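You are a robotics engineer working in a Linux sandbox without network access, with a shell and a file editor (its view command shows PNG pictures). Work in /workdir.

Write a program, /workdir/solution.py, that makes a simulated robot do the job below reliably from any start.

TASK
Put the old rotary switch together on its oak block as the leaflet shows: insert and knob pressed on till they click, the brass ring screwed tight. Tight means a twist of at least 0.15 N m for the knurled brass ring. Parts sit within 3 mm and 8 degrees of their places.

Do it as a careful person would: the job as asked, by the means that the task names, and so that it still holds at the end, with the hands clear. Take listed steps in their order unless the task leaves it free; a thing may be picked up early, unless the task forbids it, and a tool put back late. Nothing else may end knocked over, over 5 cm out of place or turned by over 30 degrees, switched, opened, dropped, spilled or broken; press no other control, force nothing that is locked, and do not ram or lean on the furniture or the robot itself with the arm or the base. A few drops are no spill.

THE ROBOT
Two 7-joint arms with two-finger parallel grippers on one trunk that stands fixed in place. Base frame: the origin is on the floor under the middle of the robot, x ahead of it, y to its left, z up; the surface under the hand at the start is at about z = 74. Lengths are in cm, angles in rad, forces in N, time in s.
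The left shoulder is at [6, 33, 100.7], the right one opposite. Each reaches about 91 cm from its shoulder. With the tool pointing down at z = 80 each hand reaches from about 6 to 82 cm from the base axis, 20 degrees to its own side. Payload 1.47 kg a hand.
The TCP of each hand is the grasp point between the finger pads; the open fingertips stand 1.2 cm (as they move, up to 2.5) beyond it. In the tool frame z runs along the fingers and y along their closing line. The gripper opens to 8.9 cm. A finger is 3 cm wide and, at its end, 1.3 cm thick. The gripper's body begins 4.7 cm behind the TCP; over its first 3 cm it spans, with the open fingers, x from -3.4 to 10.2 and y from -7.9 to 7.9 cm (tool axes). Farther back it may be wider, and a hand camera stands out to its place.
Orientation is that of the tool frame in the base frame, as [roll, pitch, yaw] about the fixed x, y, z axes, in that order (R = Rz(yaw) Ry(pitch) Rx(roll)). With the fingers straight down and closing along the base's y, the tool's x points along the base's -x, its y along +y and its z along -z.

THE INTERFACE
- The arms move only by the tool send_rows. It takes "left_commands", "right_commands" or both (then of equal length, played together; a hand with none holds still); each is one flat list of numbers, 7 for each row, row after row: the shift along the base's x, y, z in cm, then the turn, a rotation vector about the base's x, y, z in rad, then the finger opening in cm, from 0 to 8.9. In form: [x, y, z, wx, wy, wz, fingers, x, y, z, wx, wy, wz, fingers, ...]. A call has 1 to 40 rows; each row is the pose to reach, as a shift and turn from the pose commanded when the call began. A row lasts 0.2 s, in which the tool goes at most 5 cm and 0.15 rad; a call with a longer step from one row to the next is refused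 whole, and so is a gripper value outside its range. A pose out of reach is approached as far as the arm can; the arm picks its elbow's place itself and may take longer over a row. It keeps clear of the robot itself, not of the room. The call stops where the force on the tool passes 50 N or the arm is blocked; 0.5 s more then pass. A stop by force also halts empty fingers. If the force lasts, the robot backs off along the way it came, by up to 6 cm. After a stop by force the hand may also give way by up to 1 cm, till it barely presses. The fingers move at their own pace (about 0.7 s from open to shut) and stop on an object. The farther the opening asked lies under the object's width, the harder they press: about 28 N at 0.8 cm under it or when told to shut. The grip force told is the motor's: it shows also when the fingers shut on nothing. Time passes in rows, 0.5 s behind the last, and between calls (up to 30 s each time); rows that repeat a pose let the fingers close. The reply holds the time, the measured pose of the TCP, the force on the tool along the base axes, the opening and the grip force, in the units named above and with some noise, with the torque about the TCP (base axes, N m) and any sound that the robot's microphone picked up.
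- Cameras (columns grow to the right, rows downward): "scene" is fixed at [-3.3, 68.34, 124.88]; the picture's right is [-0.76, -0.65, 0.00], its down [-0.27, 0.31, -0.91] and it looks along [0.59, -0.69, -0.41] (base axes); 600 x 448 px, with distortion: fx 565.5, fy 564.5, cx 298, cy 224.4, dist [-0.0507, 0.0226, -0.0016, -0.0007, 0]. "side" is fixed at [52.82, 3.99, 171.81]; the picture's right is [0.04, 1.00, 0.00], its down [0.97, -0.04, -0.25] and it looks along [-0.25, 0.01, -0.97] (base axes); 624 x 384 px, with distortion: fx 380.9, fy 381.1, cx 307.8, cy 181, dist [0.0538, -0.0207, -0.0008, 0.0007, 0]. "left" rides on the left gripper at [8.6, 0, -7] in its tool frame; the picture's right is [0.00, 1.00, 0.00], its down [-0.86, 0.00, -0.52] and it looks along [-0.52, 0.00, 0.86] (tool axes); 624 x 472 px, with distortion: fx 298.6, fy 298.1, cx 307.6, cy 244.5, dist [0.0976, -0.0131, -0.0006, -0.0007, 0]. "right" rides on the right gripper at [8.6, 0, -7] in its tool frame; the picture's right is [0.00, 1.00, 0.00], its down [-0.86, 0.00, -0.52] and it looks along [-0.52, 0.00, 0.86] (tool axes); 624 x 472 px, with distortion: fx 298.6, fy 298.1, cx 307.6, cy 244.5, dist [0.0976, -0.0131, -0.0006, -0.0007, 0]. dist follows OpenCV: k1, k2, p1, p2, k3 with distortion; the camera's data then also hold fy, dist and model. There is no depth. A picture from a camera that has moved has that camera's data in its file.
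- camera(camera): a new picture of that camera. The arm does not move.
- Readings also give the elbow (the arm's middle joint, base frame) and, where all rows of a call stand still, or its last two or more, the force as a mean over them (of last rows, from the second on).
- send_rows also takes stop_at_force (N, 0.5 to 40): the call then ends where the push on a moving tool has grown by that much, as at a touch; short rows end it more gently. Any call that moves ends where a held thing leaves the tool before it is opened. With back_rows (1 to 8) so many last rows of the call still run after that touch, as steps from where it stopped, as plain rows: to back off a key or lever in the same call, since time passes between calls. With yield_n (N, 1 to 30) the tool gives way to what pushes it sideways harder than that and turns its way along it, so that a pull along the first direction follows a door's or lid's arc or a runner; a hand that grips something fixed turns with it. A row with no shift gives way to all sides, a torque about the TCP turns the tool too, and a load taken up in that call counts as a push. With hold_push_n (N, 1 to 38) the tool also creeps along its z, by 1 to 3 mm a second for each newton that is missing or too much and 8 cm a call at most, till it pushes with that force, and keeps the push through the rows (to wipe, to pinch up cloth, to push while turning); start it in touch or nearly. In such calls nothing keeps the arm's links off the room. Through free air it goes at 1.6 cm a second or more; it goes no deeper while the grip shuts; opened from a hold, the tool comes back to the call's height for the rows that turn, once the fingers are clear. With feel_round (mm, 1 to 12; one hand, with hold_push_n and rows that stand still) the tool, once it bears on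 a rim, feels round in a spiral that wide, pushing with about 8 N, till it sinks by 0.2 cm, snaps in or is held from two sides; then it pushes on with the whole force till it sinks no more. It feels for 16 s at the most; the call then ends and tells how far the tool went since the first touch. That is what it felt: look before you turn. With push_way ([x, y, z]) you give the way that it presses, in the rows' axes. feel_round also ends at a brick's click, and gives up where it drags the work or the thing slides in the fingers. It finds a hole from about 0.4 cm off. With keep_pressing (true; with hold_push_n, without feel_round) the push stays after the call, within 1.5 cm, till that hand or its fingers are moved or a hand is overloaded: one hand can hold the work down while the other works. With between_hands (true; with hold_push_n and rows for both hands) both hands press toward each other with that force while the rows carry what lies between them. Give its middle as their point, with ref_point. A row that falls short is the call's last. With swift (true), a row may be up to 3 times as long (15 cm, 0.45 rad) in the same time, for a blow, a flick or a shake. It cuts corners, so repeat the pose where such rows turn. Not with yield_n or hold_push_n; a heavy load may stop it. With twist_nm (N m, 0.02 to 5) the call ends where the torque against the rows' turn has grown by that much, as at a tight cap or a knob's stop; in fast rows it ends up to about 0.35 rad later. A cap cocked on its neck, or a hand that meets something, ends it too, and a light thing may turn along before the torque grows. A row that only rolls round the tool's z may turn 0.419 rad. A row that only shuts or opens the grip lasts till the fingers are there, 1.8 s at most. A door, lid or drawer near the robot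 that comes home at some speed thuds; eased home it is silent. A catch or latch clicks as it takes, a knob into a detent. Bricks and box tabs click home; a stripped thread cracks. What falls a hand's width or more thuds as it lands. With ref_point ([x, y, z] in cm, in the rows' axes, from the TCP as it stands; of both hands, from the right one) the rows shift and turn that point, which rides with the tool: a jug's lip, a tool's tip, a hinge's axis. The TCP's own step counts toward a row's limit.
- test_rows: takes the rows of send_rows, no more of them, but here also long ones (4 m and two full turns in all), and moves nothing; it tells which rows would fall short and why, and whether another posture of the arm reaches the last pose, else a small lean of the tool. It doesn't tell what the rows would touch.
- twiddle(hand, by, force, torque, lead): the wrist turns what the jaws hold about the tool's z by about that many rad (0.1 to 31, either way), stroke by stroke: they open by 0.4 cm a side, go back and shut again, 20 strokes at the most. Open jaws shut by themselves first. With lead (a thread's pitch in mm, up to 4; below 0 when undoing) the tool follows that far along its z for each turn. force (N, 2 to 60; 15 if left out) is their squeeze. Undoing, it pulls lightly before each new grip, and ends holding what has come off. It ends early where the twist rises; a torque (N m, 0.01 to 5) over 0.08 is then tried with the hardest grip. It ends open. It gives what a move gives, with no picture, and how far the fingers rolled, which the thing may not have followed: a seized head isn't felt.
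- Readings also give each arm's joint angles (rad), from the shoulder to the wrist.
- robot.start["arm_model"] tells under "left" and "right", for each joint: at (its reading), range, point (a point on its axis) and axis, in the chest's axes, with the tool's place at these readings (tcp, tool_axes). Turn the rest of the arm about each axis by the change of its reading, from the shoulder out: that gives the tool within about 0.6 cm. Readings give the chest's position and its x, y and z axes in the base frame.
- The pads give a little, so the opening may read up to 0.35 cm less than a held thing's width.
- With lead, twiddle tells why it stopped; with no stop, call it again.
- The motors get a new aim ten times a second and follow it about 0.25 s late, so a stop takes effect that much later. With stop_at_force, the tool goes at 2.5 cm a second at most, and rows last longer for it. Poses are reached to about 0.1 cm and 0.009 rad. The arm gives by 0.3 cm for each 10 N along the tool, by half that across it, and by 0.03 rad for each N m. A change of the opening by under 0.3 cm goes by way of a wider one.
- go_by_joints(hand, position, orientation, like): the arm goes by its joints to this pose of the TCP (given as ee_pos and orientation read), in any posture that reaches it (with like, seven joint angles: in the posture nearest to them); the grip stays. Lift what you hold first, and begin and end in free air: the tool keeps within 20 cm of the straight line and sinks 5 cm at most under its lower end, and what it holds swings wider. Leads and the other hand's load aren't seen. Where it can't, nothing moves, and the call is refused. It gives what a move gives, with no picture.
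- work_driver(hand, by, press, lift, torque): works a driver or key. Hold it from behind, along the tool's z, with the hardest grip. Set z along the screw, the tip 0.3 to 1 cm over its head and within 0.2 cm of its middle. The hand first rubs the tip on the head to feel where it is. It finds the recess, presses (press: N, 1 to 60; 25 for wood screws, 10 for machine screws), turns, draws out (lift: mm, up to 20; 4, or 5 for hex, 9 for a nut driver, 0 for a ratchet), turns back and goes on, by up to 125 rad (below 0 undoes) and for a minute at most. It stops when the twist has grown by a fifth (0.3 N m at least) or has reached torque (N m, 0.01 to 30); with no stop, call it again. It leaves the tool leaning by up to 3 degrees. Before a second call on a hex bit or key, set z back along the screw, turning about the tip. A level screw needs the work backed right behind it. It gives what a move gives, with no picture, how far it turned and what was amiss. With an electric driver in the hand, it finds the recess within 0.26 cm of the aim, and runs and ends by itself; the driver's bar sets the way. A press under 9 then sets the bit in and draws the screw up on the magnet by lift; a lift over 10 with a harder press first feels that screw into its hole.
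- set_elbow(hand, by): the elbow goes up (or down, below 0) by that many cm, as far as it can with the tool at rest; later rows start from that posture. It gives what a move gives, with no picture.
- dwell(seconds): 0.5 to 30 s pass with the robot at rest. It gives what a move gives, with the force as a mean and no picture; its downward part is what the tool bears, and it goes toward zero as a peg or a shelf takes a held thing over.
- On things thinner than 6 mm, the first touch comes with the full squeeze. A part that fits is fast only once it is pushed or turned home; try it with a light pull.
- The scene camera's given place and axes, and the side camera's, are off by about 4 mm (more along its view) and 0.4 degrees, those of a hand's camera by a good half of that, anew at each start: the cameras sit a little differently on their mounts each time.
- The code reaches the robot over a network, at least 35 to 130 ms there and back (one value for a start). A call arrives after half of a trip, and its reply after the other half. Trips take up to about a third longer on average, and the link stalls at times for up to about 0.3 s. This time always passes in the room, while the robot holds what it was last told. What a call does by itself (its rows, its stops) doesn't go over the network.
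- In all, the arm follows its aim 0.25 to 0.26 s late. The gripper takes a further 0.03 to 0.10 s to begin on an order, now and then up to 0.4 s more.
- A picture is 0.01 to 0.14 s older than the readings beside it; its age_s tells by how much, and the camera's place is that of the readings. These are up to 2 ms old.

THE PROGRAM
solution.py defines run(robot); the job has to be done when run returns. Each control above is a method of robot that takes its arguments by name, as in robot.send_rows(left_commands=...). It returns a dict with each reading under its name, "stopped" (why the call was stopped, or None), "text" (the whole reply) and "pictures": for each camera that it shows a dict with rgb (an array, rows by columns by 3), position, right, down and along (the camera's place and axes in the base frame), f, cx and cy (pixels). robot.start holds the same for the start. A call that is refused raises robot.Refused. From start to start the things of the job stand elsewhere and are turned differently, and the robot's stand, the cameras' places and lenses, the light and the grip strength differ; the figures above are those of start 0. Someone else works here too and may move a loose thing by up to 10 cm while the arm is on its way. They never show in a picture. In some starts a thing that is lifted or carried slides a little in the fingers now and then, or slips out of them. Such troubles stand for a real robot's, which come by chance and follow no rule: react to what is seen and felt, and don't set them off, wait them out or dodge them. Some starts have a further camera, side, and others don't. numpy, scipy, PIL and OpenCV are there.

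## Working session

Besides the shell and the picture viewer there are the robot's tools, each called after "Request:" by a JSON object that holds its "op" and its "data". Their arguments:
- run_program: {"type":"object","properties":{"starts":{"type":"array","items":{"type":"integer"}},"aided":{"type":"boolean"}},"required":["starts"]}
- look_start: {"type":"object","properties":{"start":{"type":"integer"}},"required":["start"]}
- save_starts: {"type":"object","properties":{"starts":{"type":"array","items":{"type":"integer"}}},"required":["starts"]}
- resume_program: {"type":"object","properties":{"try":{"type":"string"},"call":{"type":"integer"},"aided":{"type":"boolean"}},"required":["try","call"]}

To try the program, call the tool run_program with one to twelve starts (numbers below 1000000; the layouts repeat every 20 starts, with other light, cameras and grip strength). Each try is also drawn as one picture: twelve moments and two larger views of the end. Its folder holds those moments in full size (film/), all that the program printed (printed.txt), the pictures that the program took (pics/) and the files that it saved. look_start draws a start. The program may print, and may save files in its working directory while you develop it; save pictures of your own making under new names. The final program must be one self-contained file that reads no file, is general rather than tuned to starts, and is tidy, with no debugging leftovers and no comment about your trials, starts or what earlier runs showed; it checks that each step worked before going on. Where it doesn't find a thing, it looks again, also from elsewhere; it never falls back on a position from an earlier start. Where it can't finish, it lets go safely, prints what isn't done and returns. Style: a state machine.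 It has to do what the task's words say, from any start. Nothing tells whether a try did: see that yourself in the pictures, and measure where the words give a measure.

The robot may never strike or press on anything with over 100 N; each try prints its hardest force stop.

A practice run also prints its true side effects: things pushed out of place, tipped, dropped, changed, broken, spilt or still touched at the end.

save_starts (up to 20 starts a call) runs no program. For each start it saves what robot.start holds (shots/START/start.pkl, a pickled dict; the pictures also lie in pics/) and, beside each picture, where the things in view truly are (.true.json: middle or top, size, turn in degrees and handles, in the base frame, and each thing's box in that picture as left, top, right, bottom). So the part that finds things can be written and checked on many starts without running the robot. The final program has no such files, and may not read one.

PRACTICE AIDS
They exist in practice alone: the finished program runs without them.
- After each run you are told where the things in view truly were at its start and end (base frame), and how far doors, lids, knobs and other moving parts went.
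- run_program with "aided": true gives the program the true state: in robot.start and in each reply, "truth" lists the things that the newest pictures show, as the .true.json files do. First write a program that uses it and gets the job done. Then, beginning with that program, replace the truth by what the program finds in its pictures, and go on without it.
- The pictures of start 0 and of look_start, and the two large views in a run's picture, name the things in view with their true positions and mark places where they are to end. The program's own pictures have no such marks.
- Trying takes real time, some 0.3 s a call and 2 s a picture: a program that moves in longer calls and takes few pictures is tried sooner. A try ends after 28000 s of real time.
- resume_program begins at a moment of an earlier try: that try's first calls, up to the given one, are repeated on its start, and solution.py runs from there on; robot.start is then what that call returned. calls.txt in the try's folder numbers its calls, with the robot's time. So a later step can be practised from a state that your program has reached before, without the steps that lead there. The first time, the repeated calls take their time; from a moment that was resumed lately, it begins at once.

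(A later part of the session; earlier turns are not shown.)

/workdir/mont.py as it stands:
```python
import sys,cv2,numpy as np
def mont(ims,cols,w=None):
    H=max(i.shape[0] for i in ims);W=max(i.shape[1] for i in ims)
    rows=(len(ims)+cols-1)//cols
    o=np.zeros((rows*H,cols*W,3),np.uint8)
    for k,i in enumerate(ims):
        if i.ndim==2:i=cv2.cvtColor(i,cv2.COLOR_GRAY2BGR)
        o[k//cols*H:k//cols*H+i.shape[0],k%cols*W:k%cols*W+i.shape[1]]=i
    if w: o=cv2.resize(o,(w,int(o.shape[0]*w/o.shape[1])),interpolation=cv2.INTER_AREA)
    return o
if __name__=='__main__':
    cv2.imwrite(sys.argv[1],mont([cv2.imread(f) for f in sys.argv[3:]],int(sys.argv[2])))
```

```bash
cd /workdir && cat src/e_job.py
```

```text
# ---------------------------------------------------------------- the job

HOVER = 9.2
TRIES = 14

PITCH = 0.1
FREE_TURNS = 5.75
STROKE = 4.2
TIGHT, FIRM = 0.17, 0.28


class State(Enum):
    SURVEY = auto()
    LOCATE = auto()
    CALIBRATE = auto()
    GRASP = auto()
    HAND_OVER = auto()
    ALIGN = auto()
    SEAT = auto()
    INSPECT = auto()
    SCREW = auto()
    TIGHTEN = auto()
    PROVE = auto()
    CHECK = auto()
    RECOVER = auto()
    STOP = auto()


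class Job:
    """The state machine: each state is a method that does a step, checks it and returns the next state."""

    def __init__(self, robot):
        self.robot, self.scene, self.sounds = robot, Scene(), Counter()
        self.hands = [Hand(robot, name, self.scene, self.sounds) for name in ("left", "right")]
        self.hand = None
        self.steps = ["insert", "cover", "ring", "screw", "knob", "check"]
        self.setbacks = Counter()
        self.held, self.released = None, False
        self.turns, self.ring_heights, self.proofs = 0.0, [], []
        self.doubts = []

    def run(self):
        state = State.SURVEY
        while state is not State.STOP:
            try:
                state = getattr(self, state.name.lower())()
            except (Setback, self.robot.Refused) as reason:
                print(f"{self.step}, {state.name.lower()}: {reason}")
                self.setbacks[self.step] += 1
                state = State.RECOVER if self.setbacks[self.step] < TRIES else State.STOP
        self.let_go()
        left = self.doubts + self.steps
        print("Not done: " + ", ".join(left) if left else "The switch is put together.")

    @property
    def step(self):
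        return self.steps[0]

    @property
    def clicks(self):
        return self.sounds["snap"] - self.sounds["pop"]

    @property
    def block(self):
        return self.scene.bodies["block"]

    def advance(self):
        self.steps.pop(0)
        self.released = False
        return State.LOCATE if self.steps else State.STOP

    # -- finding things

    def survey(self):
        for hand in self.hands:
            self.take_stock(View(self.robot.start["pictures"][hand.name], hand, hand.pose, hand.opening))
        for hand in self.hands:
            hand.travel(hand.parking)
            self.take_stock(hand.look())
        return State.LOCATE

    def take_stock(self, view):
        self.scene.note_table(view)
        for name in sorted(self.scene.missing):
            self.scene.search(view, name)

    def use(self, hand):
        if self.hand not in (None, hand):
            self.hand.travel(self.hand.parking)
        self.hand = hand

    def sight(self, name):
        """Measure a thing in a new picture, wherever it is in it."""
        view = self.hand.look()
        if not (self.scene.follow(view, name) or self.scene.search(view, name)):
            self.scene.missing.add(name)
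            raise Setback(f"the {name} is not in sight")
        return view

    def lookouts(self, name):
        """Hands and poses to look from: at the thing's last place first, then all over the table."""
        spots = [(40, 0), (40, -28), (40, 28), (58, -25), (58, 25), (28, 0)]
        if name in self.scene.bodies:
            spots.insert(0, self.scene.bodies[name].p[:2])
        for wrists in ((2.5, -2.5), (1.2, -1.2, 0.0)):
            for spot in (np.r_[spot, TABLE] for spot in spots):
                hands = [self.hand] if self.held else \
                    sorted(self.hands, key=lambda hand: hand.distance(spot) - 15 * (hand is self.hand))
                for wrist in wrists:
                    poses = [(hand, hand.viewing(spot, wrist, 0, 44)) for hand in hands]
                    yield from [(hand, pose) for hand, pose in poses
                                if hand.reaches(pose) and self.scene.headroom(pose, hand.opening) > 1][:1]

    def find(self, name):
        lookouts = self.lookouts(name)
        while name in self.scene.missing:
            hand, pose = next(lookouts, (None, None))
            if hand is None:
                self.setbacks[self.step] += TRIES // 3
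                raise Setback(f"the {name} is nowhere to be seen")
            self.use(hand)
            hand.travel(pose)
            self.take_stock(hand.look())

    def within_reach(self, hand, p):
        return hand.reaches(hand.posed([*p[:2], CRUISE + 2], 0.0))

    def locate(self):
        """Make sure of the things for this step, and choose the hand."""
        needed = ["block"] + [self.step] * (self.step in PARTS and not self.released and not self.held)
        for name in needed:
            self.find(name)
        if not self.held:
            places = [self.scene.bodies[name].p for name in needed]
            coming = [self.block.p] + [pose.p for pose in self.scene.present.values()]
            self.use(max(self.hands, key=lambda hand: ([self.within_reach(hand, p) for p in reversed(places)],
                                                       hand.calibrated, -max(map(hand.distance, coming)))))
        if not self.within_reach(self.hand, self.block.p):
            if not self.held and len(needed) == 1:
                raise Setback("the block is out of reach")
            return State.HAND_OVER if self.held else State.GRASP
        if not self.hand.calibrated and not self.held:
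            return State.CALIBRATE
        if self.step not in PARTS:
            return State[self.step.upper()]
        return State.INSPECT if self.released else State.ALIGN if self.held else State.GRASP

    def calibrate(self):
        """Find how the camera sits on the gripper, from pictures of the block taken from several sides."""
        hand, views = self.hand, []
        for wrist, lean in ((2.5, 0), (1.5, 0.35), (0.5, 0), (1.2, -0.25)):
            poses = [hand.viewing(self.block([1.5, 0, 2]), side * wrist, lean, distance)
                     for side in (hand.side, -hand.side) for distance in (21, 25)]
            poses = [pose for pose in poses if hand.reaches(pose) and self.scene.clearance(pose, hand.opening) > 1]
            if poses:
                hand.travel(poses[0])
                views.append(hand.look())
                if not self.scene.follow(views[-1], "block"):
                    self.scene.search(views[-1], "block")
        mount = hand.mount
        bodies, quality = fit(views, self.scene.stack, self.scene.present, 1.0, calibrate=True)
        if quality < 0.85:
            hand.mount = mount
            self.scene.missing.add("block")
            raise Setback("the pictures of the block disagree")
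        self.scene.bodies.update(bodies)
        hand.calibrated = True
        return State.LOCATE

    # -- moving the parts

    def best_pose(self, p, yaws, opening, but):
        """Of the tool poses with these yaws at a place, the one with room for the hand and an easy wrist."""
        hand = self.hand
        poses = [pose for pose in (pointing_down(p, yaw) for yaw in yaws) if hand.reaches(pose)]
        if not poses:
            raise Setback("out of reach")
        return max(poses, key=lambda pose: min(2.0, self.scene.clearance(pose, opening, but))
                   - 0.2 * abs(abs(hand.wrist(pose)) - 1.9))

    def grasp_pose(self):
        part, body = PARTS[self.step], self.scene.bodies[self.step]
        turns = {"insert": np.pi / 2 + np.linspace(-0.6, 0.6, 5), "knob": [0.0]}.get(self.step, np.arange(0, np.pi, 0.2))
        yaws = np.add.outer([body.yaw, body.yaw + np.pi], turns).ravel()
        return self.best_pose(body.p + UP * (part.tip + fingertip(part.width)), yaws, part.width + 2, [self.step])

    def grasp(self):
        hand, name, part, bodies = self.hand, self.step, PARTS[self.step], self.scene.bodies
        hand.grip(part.width + 2)
        for _ in range(3):
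            goal, expected = self.grasp_pose(), bodies[name]
            hand.travel(goal.at_height(max(goal.p[2] + 6, CRUISE + 2)))
            self.sight(name)
            shift, turn = bodies[name].p - expected.p, wrap(bodies[name].yaw - expected.yaw, np.pi) * part.keyed
            if np.linalg.norm(shift) < 1.5 and abs(turn) < 0.3:
                break
        else:
            raise Setback(f"the {name} does not keep still")
        goal = pointing_down(goal.p + shift, goal.yaw + turn)
        hand.move(goal.at_height(max(goal.p[2] + 3, CRUISE - 3)))
        if hand.move(goal, 0.5, stop_at_force=4):
            raise Setback("the fingers met something")
        hand.settle(goal, 0.1)
        if not self.scene.follow(hand.look(), name, 0.4):
            raise Setback(f"the {name} is not between the fingers")
        hand.grip(part.width - 1.5)
        if not hand.holds(part.width):
            raise Setback(f"the fingers did not close on the {name}")
        self.held = hand.pose.inverse() @ bodies[name]
        self.held.p[1] = 0
        self.scene.missing.add(name)
        self.measure_held(hand.look(), (0,))
        hand.rise(hand.aim.p[2] + 1.5, 0.5)
        hand.rise(CRUISE)
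        return State.LOCATE

    def measure_held(self, view, slides=(0, 0.4, 0.8, 1.2)):
        """Measure the part in the fingers, where it may have slid down."""
        name, tool, best = self.step, view.tool, 0.4
        if not self.hand.holds(PARTS[name].width):
            raise Setback(f"the {name} has left the fingers")
        guesses = [tool @ self.held.shifted(UP * slide) for slide in slides]
        for guess in guesses:
            bodies, quality = fit([view], [name], {name: guess}, 0.25, IN_HAND, tool.R)
            if quality > best + 0.03:
                best, self.held = quality, tool.inverse() @ bodies[name]

    def carrying(self, foot, yaw):
        """The tool pose with this yaw that brings the held part's foot to a place."""
        tool = pointing_down([0, 0, 0], yaw)
        return tool.shifted(foot - tool(self.held.p))

    def set_down(self, hands):
        """Put the held part on a free spot of the table that these hands reach."""
        hand, name = self.hand, self.step
        spots = [np.r_[x, y, TABLE] for x in range(32, 56, 4) for y in range(-32, 33, 4)]
        poses = [hand.posed(spot + UP * self.held.p[2], 2.0 * hand.side) for spot in spots
                 if all(self.within_reach(other, spot) for other in hands)]
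        goal = max(poses, key=lambda pose: min(4, self.scene.clearance(pose, 8.9), self.scene.clearance(pose, 0))
                   - 0.02 * np.linalg.norm(pose.p - hand.aim.p))
        hand.travel(goal.at_height(CRUISE))
        if not hand.move(goal.shifted(-0.5 * UP), 0.3, stop_at_force=3) or hand.pose.p[2] > goal.p[2] + 1.2:
            raise Setback(f"found no footing for the {name}")
        hand.grip(PARTS[name].width + 2)
        self.scene.bodies[name], self.held = upright([*goal(self.held.p)[:2], TABLE], (goal @ self.held).yaw), None
        self.scene.missing.discard(name)
        hand.rise(CRUISE)

    def hand_over(self):
        """This hand does not reach the block: leave the part to the other one."""
        self.set_down(self.hands)
        return State.LOCATE

    def turn_to_fit(self):
        return wrap(self.block.yaw - (self.hand.pose @ self.held).yaw, np.pi) * PARTS[self.step].keyed

    def align(self):
        """Bring the part just over its place, measuring it and the block in the same pictures."""
        hand, part, axis = self.hand, PARTS[self.step], self.block.p
        yaws = hand.pose.yaw + self.turn_to_fit() + np.arange(0, 2 * np.pi, np.pi if part.keyed else 0.2)
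        yaw = self.best_pose(axis + UP * (part.rest + self.held.p[2]), yaws, part.width + 1.5, self.scene.stack).yaw
        hand.travel(self.carrying(axis + UP * HOVER, yaw))
        hand.move(self.carrying(axis + UP * min(HOVER, part.entry + 3), yaw))
        for within in (0.3, 0.06):
            view = hand.look()
            self.measure_held(view)
            if not self.scene.follow(view, "block", carried={self.step: hand.pose @ self.held}):
                self.scene.missing.add("block")
                raise Setback("the block is not under the hand")
            goal = self.carrying(self.block.p + UP * (part.entry + 0.5), hand.pose.yaw + self.turn_to_fit())
            hand.move(goal, 1.5)
            hand.settle(goal, within)
        return State.SEAT

    def seat(self):
        """Lower the part till it bears, nudging it past lead-ins, and press a keyed one till it clicks."""
        hand, name, part = self.hand, self.step, PARTS[self.step]
        home, snaps = hand.aim.at_height(TABLE + part.rest + self.held.p[2]), self.sounds["snap"]
        for _ in range(3):
            touched = hand.move(home.shifted(-0.5 * UP), 0.15, stop_at_force=4)
            if not touched or hand.pose.p[2] < home.p[2] + 0.4:
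                break
            hand.move(hand.aim.shifted(-0.4 * UP), 0.07)
            if hand.push > 4:
                break
        if hand.pose.p[2] > home.p[2] + 0.4 or not touched:
            raise Setback(f"the {name} did not go on")
        for _ in range(8 * part.keyed):
            if self.sounds["snap"] == snaps and hand.push < 15:
                hand.move(hand.aim.shifted(-0.15 * UP), 0.1)
        if part.keyed and self.sounds["snap"] == snaps:
            raise Setback(f"the {name} did not click")
        hand.grip(part.width + 1.6)
        self.held, self.released = None, True
        self.scene.put_on(name, part.rest)
        return State.INSPECT

    def look_at_switch(self, wrist):
        hand = self.hand
        yaws = hand.bearing(self.block.p) + np.pi + wrist + np.array([0, -0.5, 0.5, np.pi])
        hand.travel(self.best_pose(self.block.p + UP * 14, yaws, hand.opening, ()))
        return self.sight("block")

    def inspect(self):
        """See that the part sits where it should; if not, it is loose again."""
        name, part, scene = self.step, PARTS[self.step], self.scene
        if self.hand.aim.p[2] < CRUISE - 0.5:
            self.hand.rise(CRUISE + 1)
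            view = self.sight("block")
        else:
            view = self.look_at_switch(self.setbacks[name] % 4 - 1.5)
        seen = scene.search_stack(view, name)
        found = self.block.inverse() @ scene.bodies[name]
        if seen and found.p[2] < part.rest + 0.25 and not (part.keyed and abs(wrap(found.yaw, np.pi)) > 0.12):
            scene.put_on(name, part.rest)
            return self.advance()
        if seen or scene.search(view, name):
            self.released = False
            scene.stack.remove(name)
        raise Setback(f"the {name} is not seen in its place")

    # -- the ring

    def grip_ring(self, wrist):
        """Close the fingers round the ring, clear of the cover, with the wrist at this angle."""
        hand, scene, ring = self.hand, self.scene, PARTS["ring"]
        height = TABLE + ring.seat + 0.45 + fingertip(ring.width)
        if hand.asked != ring.width + 1.3:
            hand.grip(ring.width + 1.3)
        if np.linalg.norm(self.block.at_height(height).p - hand.aim.p) < 1:
            hand.roll(wrist - hand.wrist(hand.aim))
        else:
            hand.travel(hand.posed(self.block.at_height(CRUISE).p, wrist))
            self.sight("block")
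            if np.linalg.norm((self.block.p - hand.aim.p)[:2]) > 1:
                raise Setback("the block has moved")
            if hand.move(hand.posed(self.block.at_height(height).p, wrist), 0.5, stop_at_force=4):
                raise Setback("the fingers met something")
        view = hand.look()
        found = scene.follow(view, "block")
        bodies, quality = fit([view], ["ring"], scene.present, 0.2, STACKED)
        if not found or quality < 0.5:
            raise Setback("the ring is not between the fingers")
        self.ring_heights.append(bodies["ring"].p[2] - TABLE)
        scene.put_on("ring", np.clip(self.ring_heights[-1], ring.seat, ring.rest))
        goal = hand.posed(self.block.at_height(height).p, wrist)
        hand.move(goal)
        hand.settle(goal, 0.1)
        hand.grip(0)
        if not hand.holds(ring.width):
            raise Setback("the fingers did not close on the ring")

    def screw(self):
        """Run the ring down by one long, light stroke. Only turns by which it was seen to sink are counted."""
        hand = self.hand
        if self.turns > FREE_TURNS - 0.1:
            return State.TIGHTEN
        if len(self.ring_heights) > 25:
            raise Setback("the ring does not run down")
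        self.grip_ring(STROKE / 2)
        self.turns = min(self.turns, (self.ring_heights[0] - self.ring_heights[-1]) / PITCH + 0.7)
        hand.roll(-min(STROKE, (FREE_TURNS - self.turns) * 2 * np.pi), 0.35, hold_push_n=3, twist_nm=0.1)
        self.turns += (STROKE / 2 - hand.wrist(hand.pose)) / (2 * np.pi)
        hand.grip(PARTS["ring"].width + 1.3)
        return State.SCREW

    def release_ring(self):
        self.hand.press(1)
        self.hand.grip(PARTS["ring"].width + 1.3)
        self.hand.rise(CRUISE)

    def tighten(self):
        """One slow stroke up to a firm twist, pushing down hard so that the block stays put."""
        hand, twists, push = self.hand, [0.0], 22
        self.grip_ring(STROKE / 2)
        hand.press(push)
        while len(twists) < 32 and np.mean(twists[-2:]) < FIRM and sum(twist > TIGHT for twist in twists) < 5:
            hand.roll(-0.1, 0.06, hold_push_n=push)
            twists.append(hand.twist)
        self.release_ring()
        self.scene.put_on("ring", PARTS["ring"].seat)
        return State.PROVE if len(twists) < 32 else State.TIGHTEN

    def prove(self):
        """Under a hard push the fingers slide onto the cover and rub on it. So measure the twist under a light one."""
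        hand, twists, push = self.hand, [0.0, 0.0], 10
        clear = TABLE + PARTS["ring"].seat + fingertip(PARTS["ring"].width) + 0.1
        self.grip_ring(STROKE / 2 - 0.25 * (len(self.proofs) % 3))
        hand.press(push)
        while len(twists) < 14 and sorted(twists)[-2] < TIGHT:
            hand.roll(-0.04, hold_push_n=push)
            if hand.pose.p[2] < clear:
                break
            twists.append(hand.twist)
        self.release_ring()
        self.proofs.append(np.mean(sorted(twists)[-2:]))
        if max(self.proofs) < TIGHT:
            if len(self.proofs) < 6:
                return State.PROVE if len(self.proofs) % 2 else State.TIGHTEN
            self.doubts.append(f"the ring's twist (only {max(self.proofs):.2f} N m was felt)")
        self.sight("block")
        return self.advance()

    # -- the clicks

    def press_on(self, height, opening):
        """Press the fingertips on the switch at this height over the table, across the knob's wing."""
        hand = self.hand
        hand.grip(opening)
        self.look_at_switch(1.5)
        place = self.block.p + UP * (height + fingertip(opening))
        goal = self.best_pose(place, self.block.yaw + np.array([0, np.pi]), opening, self.scene.stack)
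        hand.travel(goal.at_height(CRUISE + 1))
        hand.settle(goal.at_height(CRUISE + 1), 0.12)
        if hand.move(goal.shifted(-0.7 * UP), 0.25, stop_at_force=4):
            hand.move(hand.aim.shifted(-0.3 * UP), 0.1)
        hand.move(hand.aim.shifted(UP), 0.3)
        hand.rise(CRUISE + 1)

    def check(self):
        """Work on the ring or the knob can spring the insert from its pins: press it home again by the cover."""
        self.press_on(PARTS["ring"].seat, PARTS["ring"].width + 1.1)
        if self.clicks < 2 and self.setbacks[self.step]:
            self.press_on(PARTS["knob"].seat + 2.5, 0)
        if self.clicks < 2:
            self.setbacks[self.step] += TRIES // 4
            raise Setback("a part was heard to come loose and has not clicked again")
        return self.advance()

    # -- when things go wrong

    def recover(self):
        """Get back into free air, and see what has become of the part."""
        hand = self.hand
        if hand is None:
            return State.SURVEY
        if self.held and not hand.holds(PARTS[self.step].width):
            self.scene.bodies[self.step], self.held = (hand.pose @ self.held).at_height(TABLE), None
        if not self.held:
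            hand.grip(min(hand.opening + 1.5, 8.9))
        hand.rise(CRUISE + 1)
        last = self.scene.bodies.get(self.step)
        if last and not self.held and not self.released and np.linalg.norm((last.p - hand.aim.p)[:2]) < 10:
            self.scene.missing.add(self.step)
            hand.rise(CRUISE + 6)
            view = hand.look()
            if not self.scene.search_stack(view, self.step):
                self.scene.search(view, self.step)
        return State.LOCATE

    def let_go(self):
        """Put down what is held and take the hand away."""
        for _ in range(3 if self.hand else 0):
            try:
                self.hand.rise(CRUISE)
                if self.held and self.hand.holds(PARTS[self.step].width):
                    self.set_down([self.hand])
                self.hand.travel(self.hand.parking)
                return
            except (Setback, self.robot.Refused) as reason:
                print(f"letting go: {reason}")


def run(robot):
    Job(robot).run()
```

```bash
cd /workdir && cat dev.py build.sh mk.sh sl.py vv.py
```

```text
# ======== dev logging
import pickle,sys,builtins,time,traceback
_LOG=open('log.txt','w',buffering=1)
def log(*a):builtins.print(*a,file=_LOG)
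def print(*a):builtins.print(*a);log('!!',*a)
NAMES={'oak switch block':'block','porcelain switch insert':'insert','round switch cover':'cover','knurled brass ring':'ring','cream wing knob':'knob'}
Pose.__repr__=lambda s:f"<{np.round(s.p,2).tolist()} {np.degrees(s.yaw):.1f}>"
def true_poses(r):
    o={}
    for t in r.get('truth') or []:
        if t['name'] in NAMES:
            n=NAMES[t['name']];a=np.radians(t['yaw']);c=np.array(t['centre'],float);c[2]=t['foot_top_z'][0]
            if n=='block': c[:2]-=4.3*np.array([np.cos(a),np.sin(a)])
            o[n]=upright(c,a);o[n].tl=t['tilt']
    return o
JOB=[None];NPIC=[0]
def who():
    f=sys._getframe(2);o=[]
    while f and len(o)<2:
        if f.f_code.co_name not in('send','note','_note','_look','look','run','_st','<listcomp>','<genexpr>','<lambda>'):o.append(f.f_code.co_name)
        f=f.f_back
    return '<'.join(o)
def show(tag,H):
    r=H.reading;J=JOB[0]
    extra=[l.split(';')[0] for l in r['text'].split('\n') if not l.startswith(('left_','right_','chest','time','left joints','right joints'))]
    T=true_poses(r);tr=''
    st=J.steps[0] if J.steps else ''
    for n in ['block']+(['insert','ring'] if st=='screw' else [st]):
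        if n in T:
            q=T[n];tr+=f" {n}={np.round(q.p,2).tolist()}/{np.degrees(q.yaw):.0f}/{q.tl}"
            if n==st and np.linalg.norm(q.p-H.pose.p)<7:tr+=f" inhand={np.round(H.pose.inverse()(q.p),2).tolist()}"
    p=H.pose
    log(f"  [{r['time']:.0f}] {H.name[0]} {tag} {np.round(p.p,2).tolist()} y{np.degrees(p.yaw):.0f} F{H.read('contact_force').tolist()} Tz{H.read('wrist_torque')[2]} o{H.opening} g{H.read('grip_force'):.0f} E{np.round(H.read('elbow')).astype(int).tolist()} j{H.read('joint angles')[6]:.1f}{tr}",'|' if extra else '',*extra)
_n0,_v0,_a0,_j0,_m0,_fit0=Hand.note,View.__init__,Scene.accept,Job.__init__,Job.measure_held,fit
def _note(H,reply):
    w=who()
    try:return _n0(H,reply)
    finally:show(w,H)
def _view(v,picture,H,tool,opening):
    _v0(v,picture,H,tool,opening);tag=f'v{NPIC[0]:03d}';NPIC[0]+=1;J=JOB[0]
    pickle.dump(dict(jpg=None,rgb=picture['rgb'],f=v.f[0],fy=v.f[1],cx=v.centre[0],cy=v.centre[1],dist=v.dist,tool=(tool.p,tool.R),mount=(H.mount.p,H.mount.R),opening=opening,hand=H.name,truth=H.reading.get('truth'),who=who(),
        bodies={k:(b.p,b.R) for k,b in J.scene.bodies.items()},stack=list(J.scene.stack),missing=set(J.scene.missing),held=J.held and (J.held.p,J.held.R),step=J.steps[0]),open(tag+'.pkl','wb'))
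    log('  LOOK',tag,who())
def _accept(S,name,results,least):
    ok=_a0(S,name,results,least);T=true_poses(JOB[0].hand.reading if JOB[0].hand else JOB[0].robot.start)
    e=f" err={np.round(S.bodies[name].p-T[name].p,2).tolist()}/{np.degrees(wrap(S.bodies[name].yaw-T[name].yaw,np.pi)):.0f}" if ok and name in T else ''
    log('  SEE',sys._getframe(1).f_code.co_name,name,ok,sorted((round(s,2) for s,_ in results),reverse=True)[:3],S.bodies[name] if ok else '',e);return ok
def _held(J,*a):
    _m0(J,*a);log('  HELD',J.held)
def fit(views,names,bodies,*a,**k):
    m=views[0].hand.mount if views else None
    b,q=_fit0(views,names,bodies,*a,**k);c=sys._getframe(1).f_code.co_name
    if c!='judge':log('  FIT',c,names[0],round(q,2),b[names[0]],*([np.round((m.inverse()@views[0].hand.mount).p,2),len(views)] if k.get('calibrate') else []))
    return b,q
def _init(J,robot):_j0(J,robot);JOB[0]=J
Hand.note,View.__init__,Scene.accept,Job.__init__,Job.measure_held=_note,_view,_accept,_init,_held
def _wrapstate(n):
    f=getattr(Job,n)
    def _st(J):
        log('==',n.upper(),J.steps[0],f'clicks {J.clicks} turns {J.turns:.2f}');return f(J)
    setattr(Job,n,_st)
for _s in State:
    if hasattr(Job,_s.name.lower()):_wrapstate(_s.name.lower())
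_run0=run
def run(robot):
    t=time.time()
    try:_run0(robot)
    except Exception:print(traceback.format_exc()[-1200:])
    J=JOB[0];print('sounds',dict(J.sounds),'real',round(time.time()-t),'sim',max(h.reading['time'] for h in J.hands),'pics',NPIC[0])
TRIES=8
#!/bin/bash
cat src/[a-e]_*.py > sol.py
#!/bin/bash
cd /workdir; ./build.sh; cat sol.py dev.py $@ > solution.py; python -m py_compile solution.py
import sys,re,os
run,a,b=sys.argv[1:4];drop=sys.argv[4].split(',') if len(sys.argv)>4 else []
f=f'runs/{run}/log.txt'
if not os.path.exists(f):f=f'runs/{run}/printed.txt'
on=False
for l in open(f):
    if not on and re.search(a,l):on=True
    elif on and re.search(b,l):break
    if not on:continue
    l=l.strip().replace('<run','').replace(', ',',');l=re.sub(r'\.0(?=[],])','',l);l=re.sub(r' +',' ',l)
    l=re.sub(r'stopped in row (\d+) \(\w+ hand\): the (\w+).*',r'STOP\1:\2',l)
    if 'E' in drop:l=re.sub(r' E\[[^]]*\] j\S+','',l)
    if 'b' in drop:l=re.sub(r'block=\[[^]]*\]/(\S+)/\S+',r'b\1',l)
    if 'h' in drop:l=re.sub(r' inhand=\S+','',l)
    if 't' in drop:l=re.sub(r'^\[\d+\] ','',l)
    if 'z' in drop:l=re.sub(r'(\w)\w+=\[[^,]*,[^,]*,([^]]*)\]',r'\1\2',l)
    if 'p' in drop:l=re.sub(r'\[[-\d.]+,[-\d.]+,([\d.]+)\] y',r'z\1 y',l)
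    if 'LOOK' in l and 'L' in drop:continue
    print(l[:260])
"""vv.py RUN tags... : picture with outlines + colour classes"""
import sys,pickle,numpy as np,cv2,sol as M,off
from mont import mont
PAL=np.array([(60,120,60),(255,255,255),(170,220,230),(30,90,170),(30,30,90),(0,200,230),(200,60,0),(0,0,0)],np.uint8)
def load(run,tag):
    v=off.loadv(M,f'runs/{run}/v{int(tag):03d}.pkl');v.rgb=v.d['rgb'];v.hand.calibrated=True
    S=M.Scene();S.bodies={k:M.Pose(*b) for k,b in v.d['bodies'].items()};S.stack=v.d['stack'];S.missing=v.d['missing']
    v.held=v.d['held'] and M.Pose(*v.d['held'])
    return v,S
if __name__=='__main__':
    ims=[];cls='-c' in sys.argv;A=[a for a in sys.argv[2:] if a!='-c']
    for t in A:
        v,S=load(sys.argv[1],t);im=np.ascontiguousarray(v.rgb[...,::-1]);B=S.present
        if v.held:B[v.d['step']]=v.tool@v.held
        for n in B:
            for q in v.outline(n,B,5)[1]:cv2.circle(im,tuple(np.round(q).astype(int).tolist()),0,(255,0,255),-1)
        cv2.putText(im,t+' '+v.d['who'],(5,18),0,.6,(0,255,255),1)
        ims+=[im]+([PAL[v.colours]] if cls else [])
    cv2.imwrite('tmp/g.png',mont(ims,min(len(ims),4 if len(ims)>4 else 2),1600 if len(ims)>4 else None))
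```

```bash
cd /workdir && for s in 8 2 10 13; do echo "=== $s"; python sl.py 032_start$s '== ALIGN ring' '== PROVE' E,t,z,p,L,h | grep -E '==|FIT|screw|seat|SEE|!!' | cut -c1-170 | tail -75 | grep -vE 'grip<screw|SEE follow' | head -60; done
```

```text
=== 8
FIT measure_held ring 0.48 <[36.36,-22.83,80.62] 10.9>
FIT measure_held ring 0.46 <[36.13,-22.93,80.73] 12.0>
FIT measure_held ring 0.43 <[35.98,-22.95,80.33] 13.0>
== SEAT ring clicks 1 turns 0.00
l move<seat z82.08 y9 F[0,0.1,0.4] Tz-0.01 o2.52 g28 b74/51/0 r79.3/-33/0 | STOP16:force
l grip<seat z82.06 y9 F[0.6,-0.4,0.4] Tz0.02 o4.19 g0 b74/51/0 r79.3/-33/0
== INSPECT ring clicks 1 turns 0.00
SEE search_stack ring True [0.89,0.88,0.5] <[36.1,-22.9,79.31] 51.1> e0.01/84
== LOCATE screw clicks 1 turns 0.00
== SCREW screw clicks 1 turns 0.00
FIT grip_ring ring 0.95 <[36.18,-22.82,79.33] 55.0>
l roll<screw z81.51 y-2 F[-1.8,1.1,2.6] Tz0.01 o2.63 g28 b74/51/0 i76/51/0 r79.2/87/0
== SCREW screw clicks 1 turns 0.67
FIT grip_ring ring 0.97 <[36.21,-22.75,79.31] 50.7>
l roll<screw z81.57 y-2 F[-1.9,-1.5,2.2] Tz0.01 o2.59 g28 b74/51/0 i76/51/0 r79.2/-154/0
== SCREW screw clicks 1 turns 1.34
FIT grip_ring ring 0.96 <[36.33,-22.66,79.27] 51.1>
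l roll<screw z81.52 y-2 F[-1.8,1.3,2.9] Tz0.02 o2.59 g28 b74/51/0 i76/50/0 r79.1/-35/0
== SCREW screw clicks 1 turns 1.91
FIT grip_ring ring 0.96 <[36.63,-22.43,79.24] 47.9>
l roll<screw z81.58 y-2 F[-0.6,0.2,1.8] Tz0.02 o2.6 g27 b74/49/0 i76/48/0 r79/84/0
== SCREW screw clicks 1 turns 2.22
FIT grip_ring ring 0.98 <[36.9,-22.26,79.2] 47.9>
l roll<screw z81.61 y-1 F[-1.4,-0.5,2.6] Tz0.02 o2.61 g27 b74/47/0 i76/47/0 r79/-157/0
== SCREW screw clicks 1 turns 2.69
FIT grip_ring ring 0.95 <[37.15,-22.12,79.09] 47.0>
l roll<screw z81.57 y-1 F[-0.7,0.9,3.4] Tz0.02 o2.58 g28 b74/44/0 i76/44/0 r78.9/-38/0
== SCREW screw clicks 1 turns 3.36
FIT grip_ring ring 0.97 <[37.49,-21.91,79] 45.6>
l roll<screw z81.63 y-0 F[-1.5,-0.2,1.9] Tz0.01 o2.58 g28 b74/43/0 i76/43/0 r78.8/81/0
== SCREW screw clicks 1 turns 4.03
FIT grip_ring ring 0.97 <[37.65,-21.77,78.94] 33.4>
l roll<screw z81.54 y-0 F[-1.8,1.1,3] Tz0.04 o2.55 g28 b74/42/0 i76/42/0 r78.8/-161/0
== SCREW screw clicks 1 turns 4.70
FIT grip_ring ring 0.96 <[37.78,-21.69,78.83] 32.7>
l roll<screw z81.51 y-0 F[-1.1,0.2,2.4] Tz0.03 o2.53 g28 b74/37/0 i76/37/0 r78.7/-42/0
== SCREW screw clicks 1 turns 5.37
FIT grip_ring ring 1.0 <[37.87,-21.63,78.8] 40.6>
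l roll<screw z81.65 y103 F[0.5,-0.4,0.2] Tz-0.03 o2.53 g28 b74/-91/0 i76/-91/0 r78.7/180/0 | STOP9:torque
== SCREW screw clicks 1 turns 5.75
== TIGHTEN screw clicks 1 turns 5.75
FIT grip_ring ring 0.49 <[37.83,-21.59,78.7] 38.2>
!! screw,tighten: the ring is not between the fingers
== RECOVER screw clicks 1 turns 5.75
== LOCATE screw clicks 1 turns 5.75
== SCREW screw clicks 1 turns 5.75
== TIGHTEN screw clicks 1 turns 5.75
SEE search block True [0.88,0.33] <[37.78,-21.43,74] -90.7> e0/0
FIT grip_ring ring 0.92 <[37.81,-21.38,78.76] -91.7>
=== 2
== SEAT ring clicks 1 turns 0.00
l move<seat z82.14 y40 F[0.3,0,0.5] Tz-0.03 o2.51 g24 b74/68/0 r79.3/85/0 | STOP17:force
l grip<seat z82.13 y40 F[0.6,-0.1,1.2] Tz0.03 o4.19 g0 b74/68/0 r79.3/85/0
== INSPECT ring clicks 1 turns 0.00
SEE search_stack ring True [1,1,0.56] <[49.98,1.59,79.37] 63.1> e0.07/-22
== LOCATE screw clicks 1 turns 0.00
== SCREW screw clicks 1 turns 0.00
FIT grip_ring ring 0.97 <[49.99,1.59,79.35] 63.5>
l roll<screw z81.51 y24 F[0.2,2.2,3.2] Tz0.05 o2.58 g24 b74/67/0 i76/67/0 r79.2/-155/0
== SCREW screw clicks 1 turns 0.67
FIT grip_ring ring 0.95 <[49.98,1.57,79.32] 62.4>
l roll<screw z81.56 y24 F[-0.1,0.5,3.1] Tz0.01 o2.6 g24 b74/67/0 i76/67/0 r79.2/-37/0
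== SCREW screw clicks 1 turns 1.34
FIT grip_ring ring 0.96 <[49.97,1.59,79.27] 70.4>
l roll<screw z81.55 y24 F[-2.5,0.4,5.1] Tz0.04 o2.59 g24 b74/67/0 i76/67/0 r79.1/82/0
== SCREW screw clicks 1 turns 2.01
FIT grip_ring ring 0.97 <[49.98,1.67,79.24] 62.2>
l roll<screw z81.54 y24 F[-2.4,0,2.9] Tz-0.01 o2.63 g24 b74/66/0 i76/67/0 r79/-159/0
== SCREW screw clicks 1 turns 2.53
FIT grip_ring ring 0.95 <[50.05,1.88,79.18] 71.7>
l roll<screw z81.59 y24 F[-2,-0.5,2.5] Tz0.0 o2.59 g24 b74/66/0 i76/66/0 r79/-40/0
== SCREW screw clicks 1 turns 3.12
FIT grip_ring ring 0.97 <[50.08,2.1,79.12] 73.1>
l roll<screw z81.63 y24 F[-1.8,0.8,3.5] Tz0.0 o2.63 g24 b74/65/0 i76/65/0 r78.9/79/0
== SCREW screw clicks 1 turns 3.70
FIT grip_ring ring 0.97 <[50.11,2.22,79.05] 66.3>
l roll<screw z81.57 y24 F[-2.3,0.9,2.9] Tz0.01 o2.56 g24 b74/64/0 i76/65/0 r78.8/-162/0
== SCREW screw clicks 1 turns 4.37
FIT grip_ring ring 0.96 <[50.14,2.29,78.97] 75.4>
l roll<screw z81.46 y25 F[-1.9,0,3.6] Tz0.04 o2.57 g24 b74/64/0 i76/64/0 r78.8/-43/0
== SCREW screw clicks 1 turns 5.04
FIT grip_ring ring 0.98 <[50.13,2.48,78.92] 66.5>
l roll<screw z81.52 y25 F[0.1,0.2,4.7] Tz-0.01 o2.56 g24 b74/56/0 i76/56/0 r78.7/76/0
== SCREW screw clicks 1 turns 5.71
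== TIGHTEN screw clicks 1 turns 5.71
FIT grip_ring ring 0.96 <[50.3,2.52,78.75] 58.3>
!! screw,tighten: the ring is not between the fingers
== RECOVER screw clicks 1 turns 5.71
== LOCATE screw clicks 1 turns 5.71
== SCREW screw clicks 1 turns 5.71
== TIGHTEN screw clicks 1 turns 5.71
FIT grip_ring ring 0.98 <[50.31,2.64,78.87] 66.8>
!! screw,tighten: the ring is not between the fingers
== RECOVER screw clicks 1 turns 5.71
== LOCATE screw clicks 1 turns 5.71
== SCREW screw clicks 1 turns 5.71
== TIGHTEN screw clicks 1 turns 5.71
SEE search block True [0.92,0.46] <[50.33,2.57,74] 56.3> e0/0
FIT grip_ring ring 0.99 <[50.3,2.53,78.8] 62.4>
=== 10
== ALIGN ring clicks 1 turns 0.00
FIT measure_held ring 0.99 <[39.32,-4.97,83.18] 2.1>
FIT measure_held ring 0.81 <[39.63,-5.12,82.46] 1.4>
FIT measure_held ring 0.58 <[38.86,-4.73,82.88] 1.6>
FIT measure_held ring 0.56 <[39.24,-4.95,82.02] 1.8>
FIT measure_held ring 0.97 <[39.2,-5.12,81.4] 2.6>
FIT measure_held ring 0.55 <[39.61,-5.32,80.36] 1.6>
FIT measure_held ring 0.5 <[39.67,-5.37,80.04] 3.4>
FIT measure_held ring 0.4 <[39.21,-5.1,80.05] 3.1>
== SEAT ring clicks 1 turns 0.00
r move<seat z82.01 y-30 F[1.6,0.8,0.5] Tz0.01 o2.56 g28 b74/163/0 r79.3/40/0 | STOP16:force
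r grip<seat z82.01 y-30 F[-0.6,-0.3,0.8] Tz-0.02 o4.14 g0 b74/163/0 r79.3/40/0
== INSPECT ring clicks 1 turns 0.00
SEE search_stack ring True [0.99,0.98,0.56] <[39.26,-4.95,79.38] 150.8> e0.08/-69
== LOCATE screw clicks 1 turns 0.00
== SCREW screw clicks 1 turns 0.00
FIT grip_ring ring 0.98 <[39.31,-4.97,79.37] 163.8>
r roll<screw z81.55 y99 F[-0.6,-0.4,2.6] Tz0.01 o2.62 g28 b74/163/0 i76/-17/0 r79.2/159/0
== SCREW screw clicks 1 turns 0.67
FIT grip_ring ring 0.98 <[39.29,-5,79.34] 165.5>
r roll<screw z81.56 y100 F[2.2,0.8,1.7] Tz-0.02 o2.6 g28 b74/163/0 i76/-17/0 r79.2/-81/0
== SCREW screw clicks 1 turns 1.34
FIT grip_ring ring 0.96 <[39.4,-4.99,79.28] 159.4>
r roll<screw z81.52 y99 F[-1.5,-1.5,3.5] Tz0.03 o2.58 g28 b74/161/0 i76/-19/0 r79.1/37/0
== SCREW screw clicks 1 turns 2.01
FIT grip_ring ring 0.95 <[39.18,-4.9,79.24] 143.4>
r roll<screw z81.58 y100 F[-1,-1.4,3.7] Tz0.05 o2.62 g28 b74/161/0 i76/-19/0 r79/156/0
== SCREW screw clicks 1 turns 2.67
FIT grip_ring ring 0.96 <[39.02,-4.87,79.17] 161.3>
r roll<screw z81.62 y100 F[-2.2,-1.6,3.6] Tz0.01 o2.6 g28 b74/159/0 i76/-21/0 r79/-84/0
== SCREW screw clicks 1 turns 3.31
FIT grip_ring ring 0.94 <[38.8,-4.8,79.11] 155.2>
r roll<screw z81.61 y101 F[-1.4,0.5,4] Tz0.05 o2.62 g28 b74/156/0 i76/-24/0 r78.9/35/0
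== SCREW screw clicks 1 turns 3.97
FIT grip_ring ring 0.95 <[38.55,-4.65,79.02] 159.2>
r roll<screw z81.57 y100 F[-0.6,-0.3,2.8] Tz0.01 o2.6 g28 b74/156/0 i76/-24/0 r78.8/155/0
== SCREW screw clicks 1 turns 4.64
FIT grip_ring ring 0.98 <[38.54,-4.63,78.97] 151.7>
r roll<screw z81.55 y101 F[0,-1.3,0.8] Tz0.0 o2.58 g28 b74/154/0 i76/-26/0 r78.8/-86/0
== SCREW screw clicks 1 turns 5.31
FIT grip_ring ring 0.98 <[38.37,-4.53,78.91] 153.6>
r roll<screw z81.55 y179 F[1.4,-0.6,2.9] Tz0.0 o2.54 g28 b74/153/0 i76/-26/0 r78.7/111/0
== SCREW screw clicks 1 turns 5.75
== TIGHTEN screw clicks 1 turns 5.75
FIT grip_ring ring 0.97 <[38.28,-4.52,78.87] 142.5>
=== 13
== ALIGN ring clicks 1 turns 0.00
FIT measure_held ring 1.0 <[45.17,7.26,83.13] 4.5>
FIT measure_held ring 0.75 <[45.4,7.48,82.44] 5.6>
FIT measure_held ring 0.54 <[45.17,7.28,82.33] 5.1>
FIT measure_held ring 0.47 <[45,7.21,82.02] 7.8>
FIT measure_held ring 0.99 <[45.13,7.08,81.43] 4.4>
FIT measure_held ring 0.49 <[45.65,7.58,80.26] 5.7>
FIT measure_held ring 0.56 <[45.36,7.29,80.35] 4.0>
FIT measure_held ring 0.55 <[45.58,7.51,79.52] 5.1>
== SEAT ring clicks 1 turns 0.00
l move<seat z82.06 y42 F[-0.1,0.7,0.7] Tz0.04 o2.53 g28 b74/121/0 r79.3/-5/0 | STOP17:force
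l grip<seat z82.05 y42 F[1.1,0.2,0.6] Tz-0.04 o4.2 g0 b74/121/0 r79.3/-5/0
== INSPECT ring clicks 1 turns 0.00
SEE search_stack ring True [0.9,0.89,0.53] <[45.12,7.11,79.28] 120.2> e-0.02/-55
== LOCATE screw clicks 1 turns 0.00
== SCREW screw clicks 1 turns 0.00
FIT grip_ring ring 0.98 <[45.05,7.28,79.36] 120.8>
l roll<screw z81.55 y26 F[-0.9,-0.9,3] Tz-0.01 o2.61 g28 b74/121/0 i76/-59/0 r79.2/114/0
== SCREW screw clicks 1 turns 0.67
FIT grip_ring ring 0.98 <[45.02,7.35,79.3] 124.2>
l roll<screw z81.59 y26 F[-1.9,-1.5,3.6] Tz0.03 o2.6 g28 b74/121/0 i76/-59/0 r79.2/-127/0
== SCREW screw clicks 1 turns 1.34
FIT grip_ring ring 1.0 <[44.97,7.46,79.23] 123.0>
l roll<screw z81.57 y26 F[-1.3,-1.4,2.9] Tz0.0 o2.57 g28 b74/121/0 i76/-59/0 r79.1/-8/0
== SCREW screw clicks 1 turns 2.01
FIT grip_ring ring 0.97 <[44.95,7.44,79.15] 118.2>
l roll<screw z81.6 y26 F[-0.7,-0.4,2.9] Tz0.04 o2.59 g28 b74/121/0 i76/-61/0 r79/111/0 | heard: pop
== SCREW screw clicks 0 turns 2.67
FIT grip_ring ring 0.99 <[44.88,7.52,79.08] 122.3>
l roll<screw z81.52 y26 F[-1.7,1.6,4.9] Tz0.04 o2.57 g28 b74/118/0 i76/-63/0 r79/-130/0
== SCREW screw clicks 0 turns 3.34
FIT grip_ring ring 0.99 <[44.84,7.73,79.01] 116.9>
l roll<screw z81.64 y27 F[-0.5,0.5,2.8] Tz0.05 o2.56 g27 b74/118/0 i76/-63/0 r78.9/-11/0 | heard: snap
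== SCREW screw clicks 1 turns 4.01
FIT grip_ring ring 0.99 <[44.76,7.69,78.97] 122.8>
l roll<screw z81.51 y26 F[-0.5,0.9,3.4] Tz-0.02 o2.54 g27 b74/118/0 i76/-64/0 r78.8/107/0
== SCREW screw clicks 1 turns 4.68
FIT grip_ring ring 0.95 <[44.72,7.66,78.88] 122.6>
l roll<screw z81.55 y26 F[-1.3,0,1.7] Tz-0.02 o2.58 g28 b74/118/0 i76/-64/0 r78.8/-135/0
== SCREW screw clicks 1 turns 5.35
FIT grip_ring ring 0.97 <[44.73,7.77,78.82] 118.4>
l roll<screw z81.56 y123 F[0.4,1,1.7] Tz0.01 o2.54 g28 b74/118/0 i76/-64/0 r78.7/81/0
== SCREW screw clicks 1 turns 5.75
== TIGHTEN screw clicks 1 turns 5.75
FIT grip_ring ring 0.99 <[44.68,7.79,78.78] 118.0>
```

```bash
cd /workdir && python sl.py 032_start8 '== SCREW screw clicks 1 turns 1.91' '== SCREW screw clicks 1 turns 3.36' E,t,L,h | cut -c1-230; grep -h "FIT calibrate" runs/032_start*/log.txt
```

```text
== SCREW screw clicks 1 turns 1.91
l roll<grip_ring [36.4,-22.67,81.35] y-121 F[0.6,-0.6,-0.6] Tz-0.02 o3.88 g0 block=[36.59,-22.64,74]/51/0 insert=[36.6,-22.6,76]/50/0 ring=[36.6,-22.6,79.1]/-35/0
SEE follow block True [0.85] <[36.65,-22.42,74] 50.8> err=[0.05,0.22,-0]/-0
FIT grip_ring ring 0.96 <[36.63,-22.43,79.24] 47.9>
l move<grip_ring [36.78,-22.44,81.65] y-121 F[0.3,0.6,0.1] Tz0.01 o3.88 g0 block=[36.59,-22.64,74]/51/0 insert=[36.6,-22.6,76]/50/0 ring=[36.6,-22.6,79.1]/-35/0
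l move<settle [36.66,-22.48,81.64] y-121 F[0.1,0.3,-0.2] Tz0.03 o3.88 g0 block=[36.59,-22.64,74]/51/0 insert=[36.6,-22.6,76]/50/0 ring=[36.6,-22.6,79.1]/-35/0
l grip<grip_ring [36.66,-22.48,81.65] y-121 F[-0.1,0,1.2] Tz-0.03 o2.6 g28 block=[36.59,-22.64,74]/51/0 insert=[36.6,-22.6,76]/51/0 ring=[36.6,-22.6,79.1]/-35/0
l roll<screw [36.61,-22.44,81.58] y-2 F[-0.6,0.2,1.8] Tz0.02 o2.6 g27 block=[36.78,-22.45,74]/49/0 insert=[36.8,-22.4,76]/48/0 ring=[36.8,-22.4,79]/84/0
l grip<screw [36.71,-22.45,81.5] y-1 F[0.6,-0.7,0.6] Tz0.01 o3.86 g0 block=[36.78,-22.45,74]/49/0 insert=[36.8,-22.4,76]/48/0 ring=[36.8,-22.4,79]/84/0
== SCREW screw clicks 1 turns 2.22
l roll<grip_ring [36.71,-22.44,81.53] y-121 F[-0.1,0.3,-0.1] Tz-0.02 o3.86 g0 block=[36.78,-22.45,74]/49/0 insert=[36.8,-22.4,76]/48/0 ring=[36.8,-22.4,79]/84/0
SEE follow block True [0.84] <[36.93,-22.24,74] 48.8> err=[0.15,0.21,-0]/-0
FIT grip_ring ring 0.98 <[36.9,-22.26,79.2] 47.9>
l move<grip_ring [36.92,-22.25,81.69] y-120 F[-0.5,0.3,-0.1] Tz-0.02 o3.86 g0 block=[36.78,-22.45,74]/49/0 insert=[36.8,-22.4,76]/48/0 ring=[36.8,-22.4,79]/84/0
l grip<grip_ring [36.92,-22.25,81.68] y-120 F[-0.6,-0.5,0.2] Tz-0.05 o2.61 g28 block=[36.78,-22.45,74]/49/0 insert=[36.8,-22.4,76]/48/0 ring=[36.8,-22.4,79]/84/0
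l roll<screw [36.84,-22.24,81.61] y-1 F[-1.4,-0.5,2.6] Tz0.02 o2.61 g27 block=[37.07,-22.24,74]/47/0 insert=[37.1,-22.3,76]/47/0 ring=[37.1,-22.3,79]/-157/0
l grip<screw [36.95,-22.22,81.49] y-1 F[0.7,-0.4,0.7] Tz0.01 o3.89 g0 block=[37.07,-22.24,74]/47/0 insert=[37.1,-22.3,76]/47/0 ring=[37.1,-22.3,79]/-157/0
== SCREW screw clicks 1 turns 2.69
l roll<grip_ring [36.89,-22.24,81.47] y-121 F[0.5,0,0] Tz0.01 o3.89 g0 block=[37.07,-22.24,74]/47/0 insert=[37.1,-22.3,76]/47/0 ring=[37.1,-22.3,79]/-157/0
SEE follow block True [0.83] <[37.19,-22.08,74] 47.2> err=[0.12,0.17,-0]/0
FIT grip_ring ring 0.95 <[37.15,-22.12,79.09] 47.0>
l move<grip_ring [37.2,-22.04,81.64] y-120 F[0.2,-0.1,0] Tz0.01 o3.89 g0 block=[37.07,-22.24,74]/47/0 insert=[37.1,-22.3,76]/47/0 ring=[37.1,-22.3,79]/-157/0
l grip<grip_ring [37.2,-22.05,81.64] y-120 F[0.4,-0.6,-0.1] Tz0.0 o2.58 g28 block=[37.07,-22.24,74]/47/0 insert=[37.1,-22.3,76]/47/0 ring=[37.1,-22.3,79]/-157/0
l roll<screw [37.2,-22.03,81.57] y-1 F[-0.7,0.9,3.4] Tz0.02 o2.58 g28 block=[37.41,-21.99,74]/44/0 insert=[37.4,-22,76]/44/0 ring=[37.4,-22,78.9]/-38/0
l grip<screw [37.21,-22.03,81.45] y-0 F[-0.1,0.1,0.2] Tz-0.02 o3.88 g0 block=[37.41,-21.99,74]/44/0 insert=[37.4,-22,76]/44/0 ring=[37.4,-22,78.9]/-38/0
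  FIT calibrate block 0.99 <[39.34, -4.98, 74.0] 163.3> [-0.29  0.2   0.  ] 4
  FIT calibrate block 1.0 <[42.14, -34.47, 74.0] -130.0> [-0.04 -0.21  0.19] 4
  FIT calibrate block 1.0 <[39.17, -20.15, 74.0] 60.5> [ 0.24 -0.04  0.23] 4
  FIT calibrate block 0.99 <[45.07, 7.09, 74.0] 121.1> [-0.02  0.01 -0.31] 4
  FIT calibrate block 1.0 <[30.39, -40.15, 74.0] 0.9> [-0.1  -0.01  0.27] 4
  FIT calibrate block 0.98 <[46.98, 22.77, 74.0] -144.9> [0.16 0.05 0.3 ] 4
  FIT calibrate block 0.99 <[49.91, 1.62, 74.0] 68.0> [-0.09  0.05 -0.25] 4
  FIT calibrate block 0.99 <[52.54, -10.63, 74.0] -80.0> [-0.04 -0.04 -0.62] 4
  FIT calibrate block 1.0 <[31.02, -2.13, 74.0] -82.9> [ 0.16 -0.11 -0.7 ] 4
  FIT calibrate block 0.99 <[41.42, -10.57, 74.0] 101.2> [-0.21  0.16 -0.37] 4
  FIT calibrate block 1.0 <[45.85, -12.95, 74.0] 64.3> [-0.01  0.01 -0.13] 4
  FIT calibrate block 0.95 <[36.24, -22.97, 74.0] 52.0> [ 0.02  0.23 -0.36] 4
```

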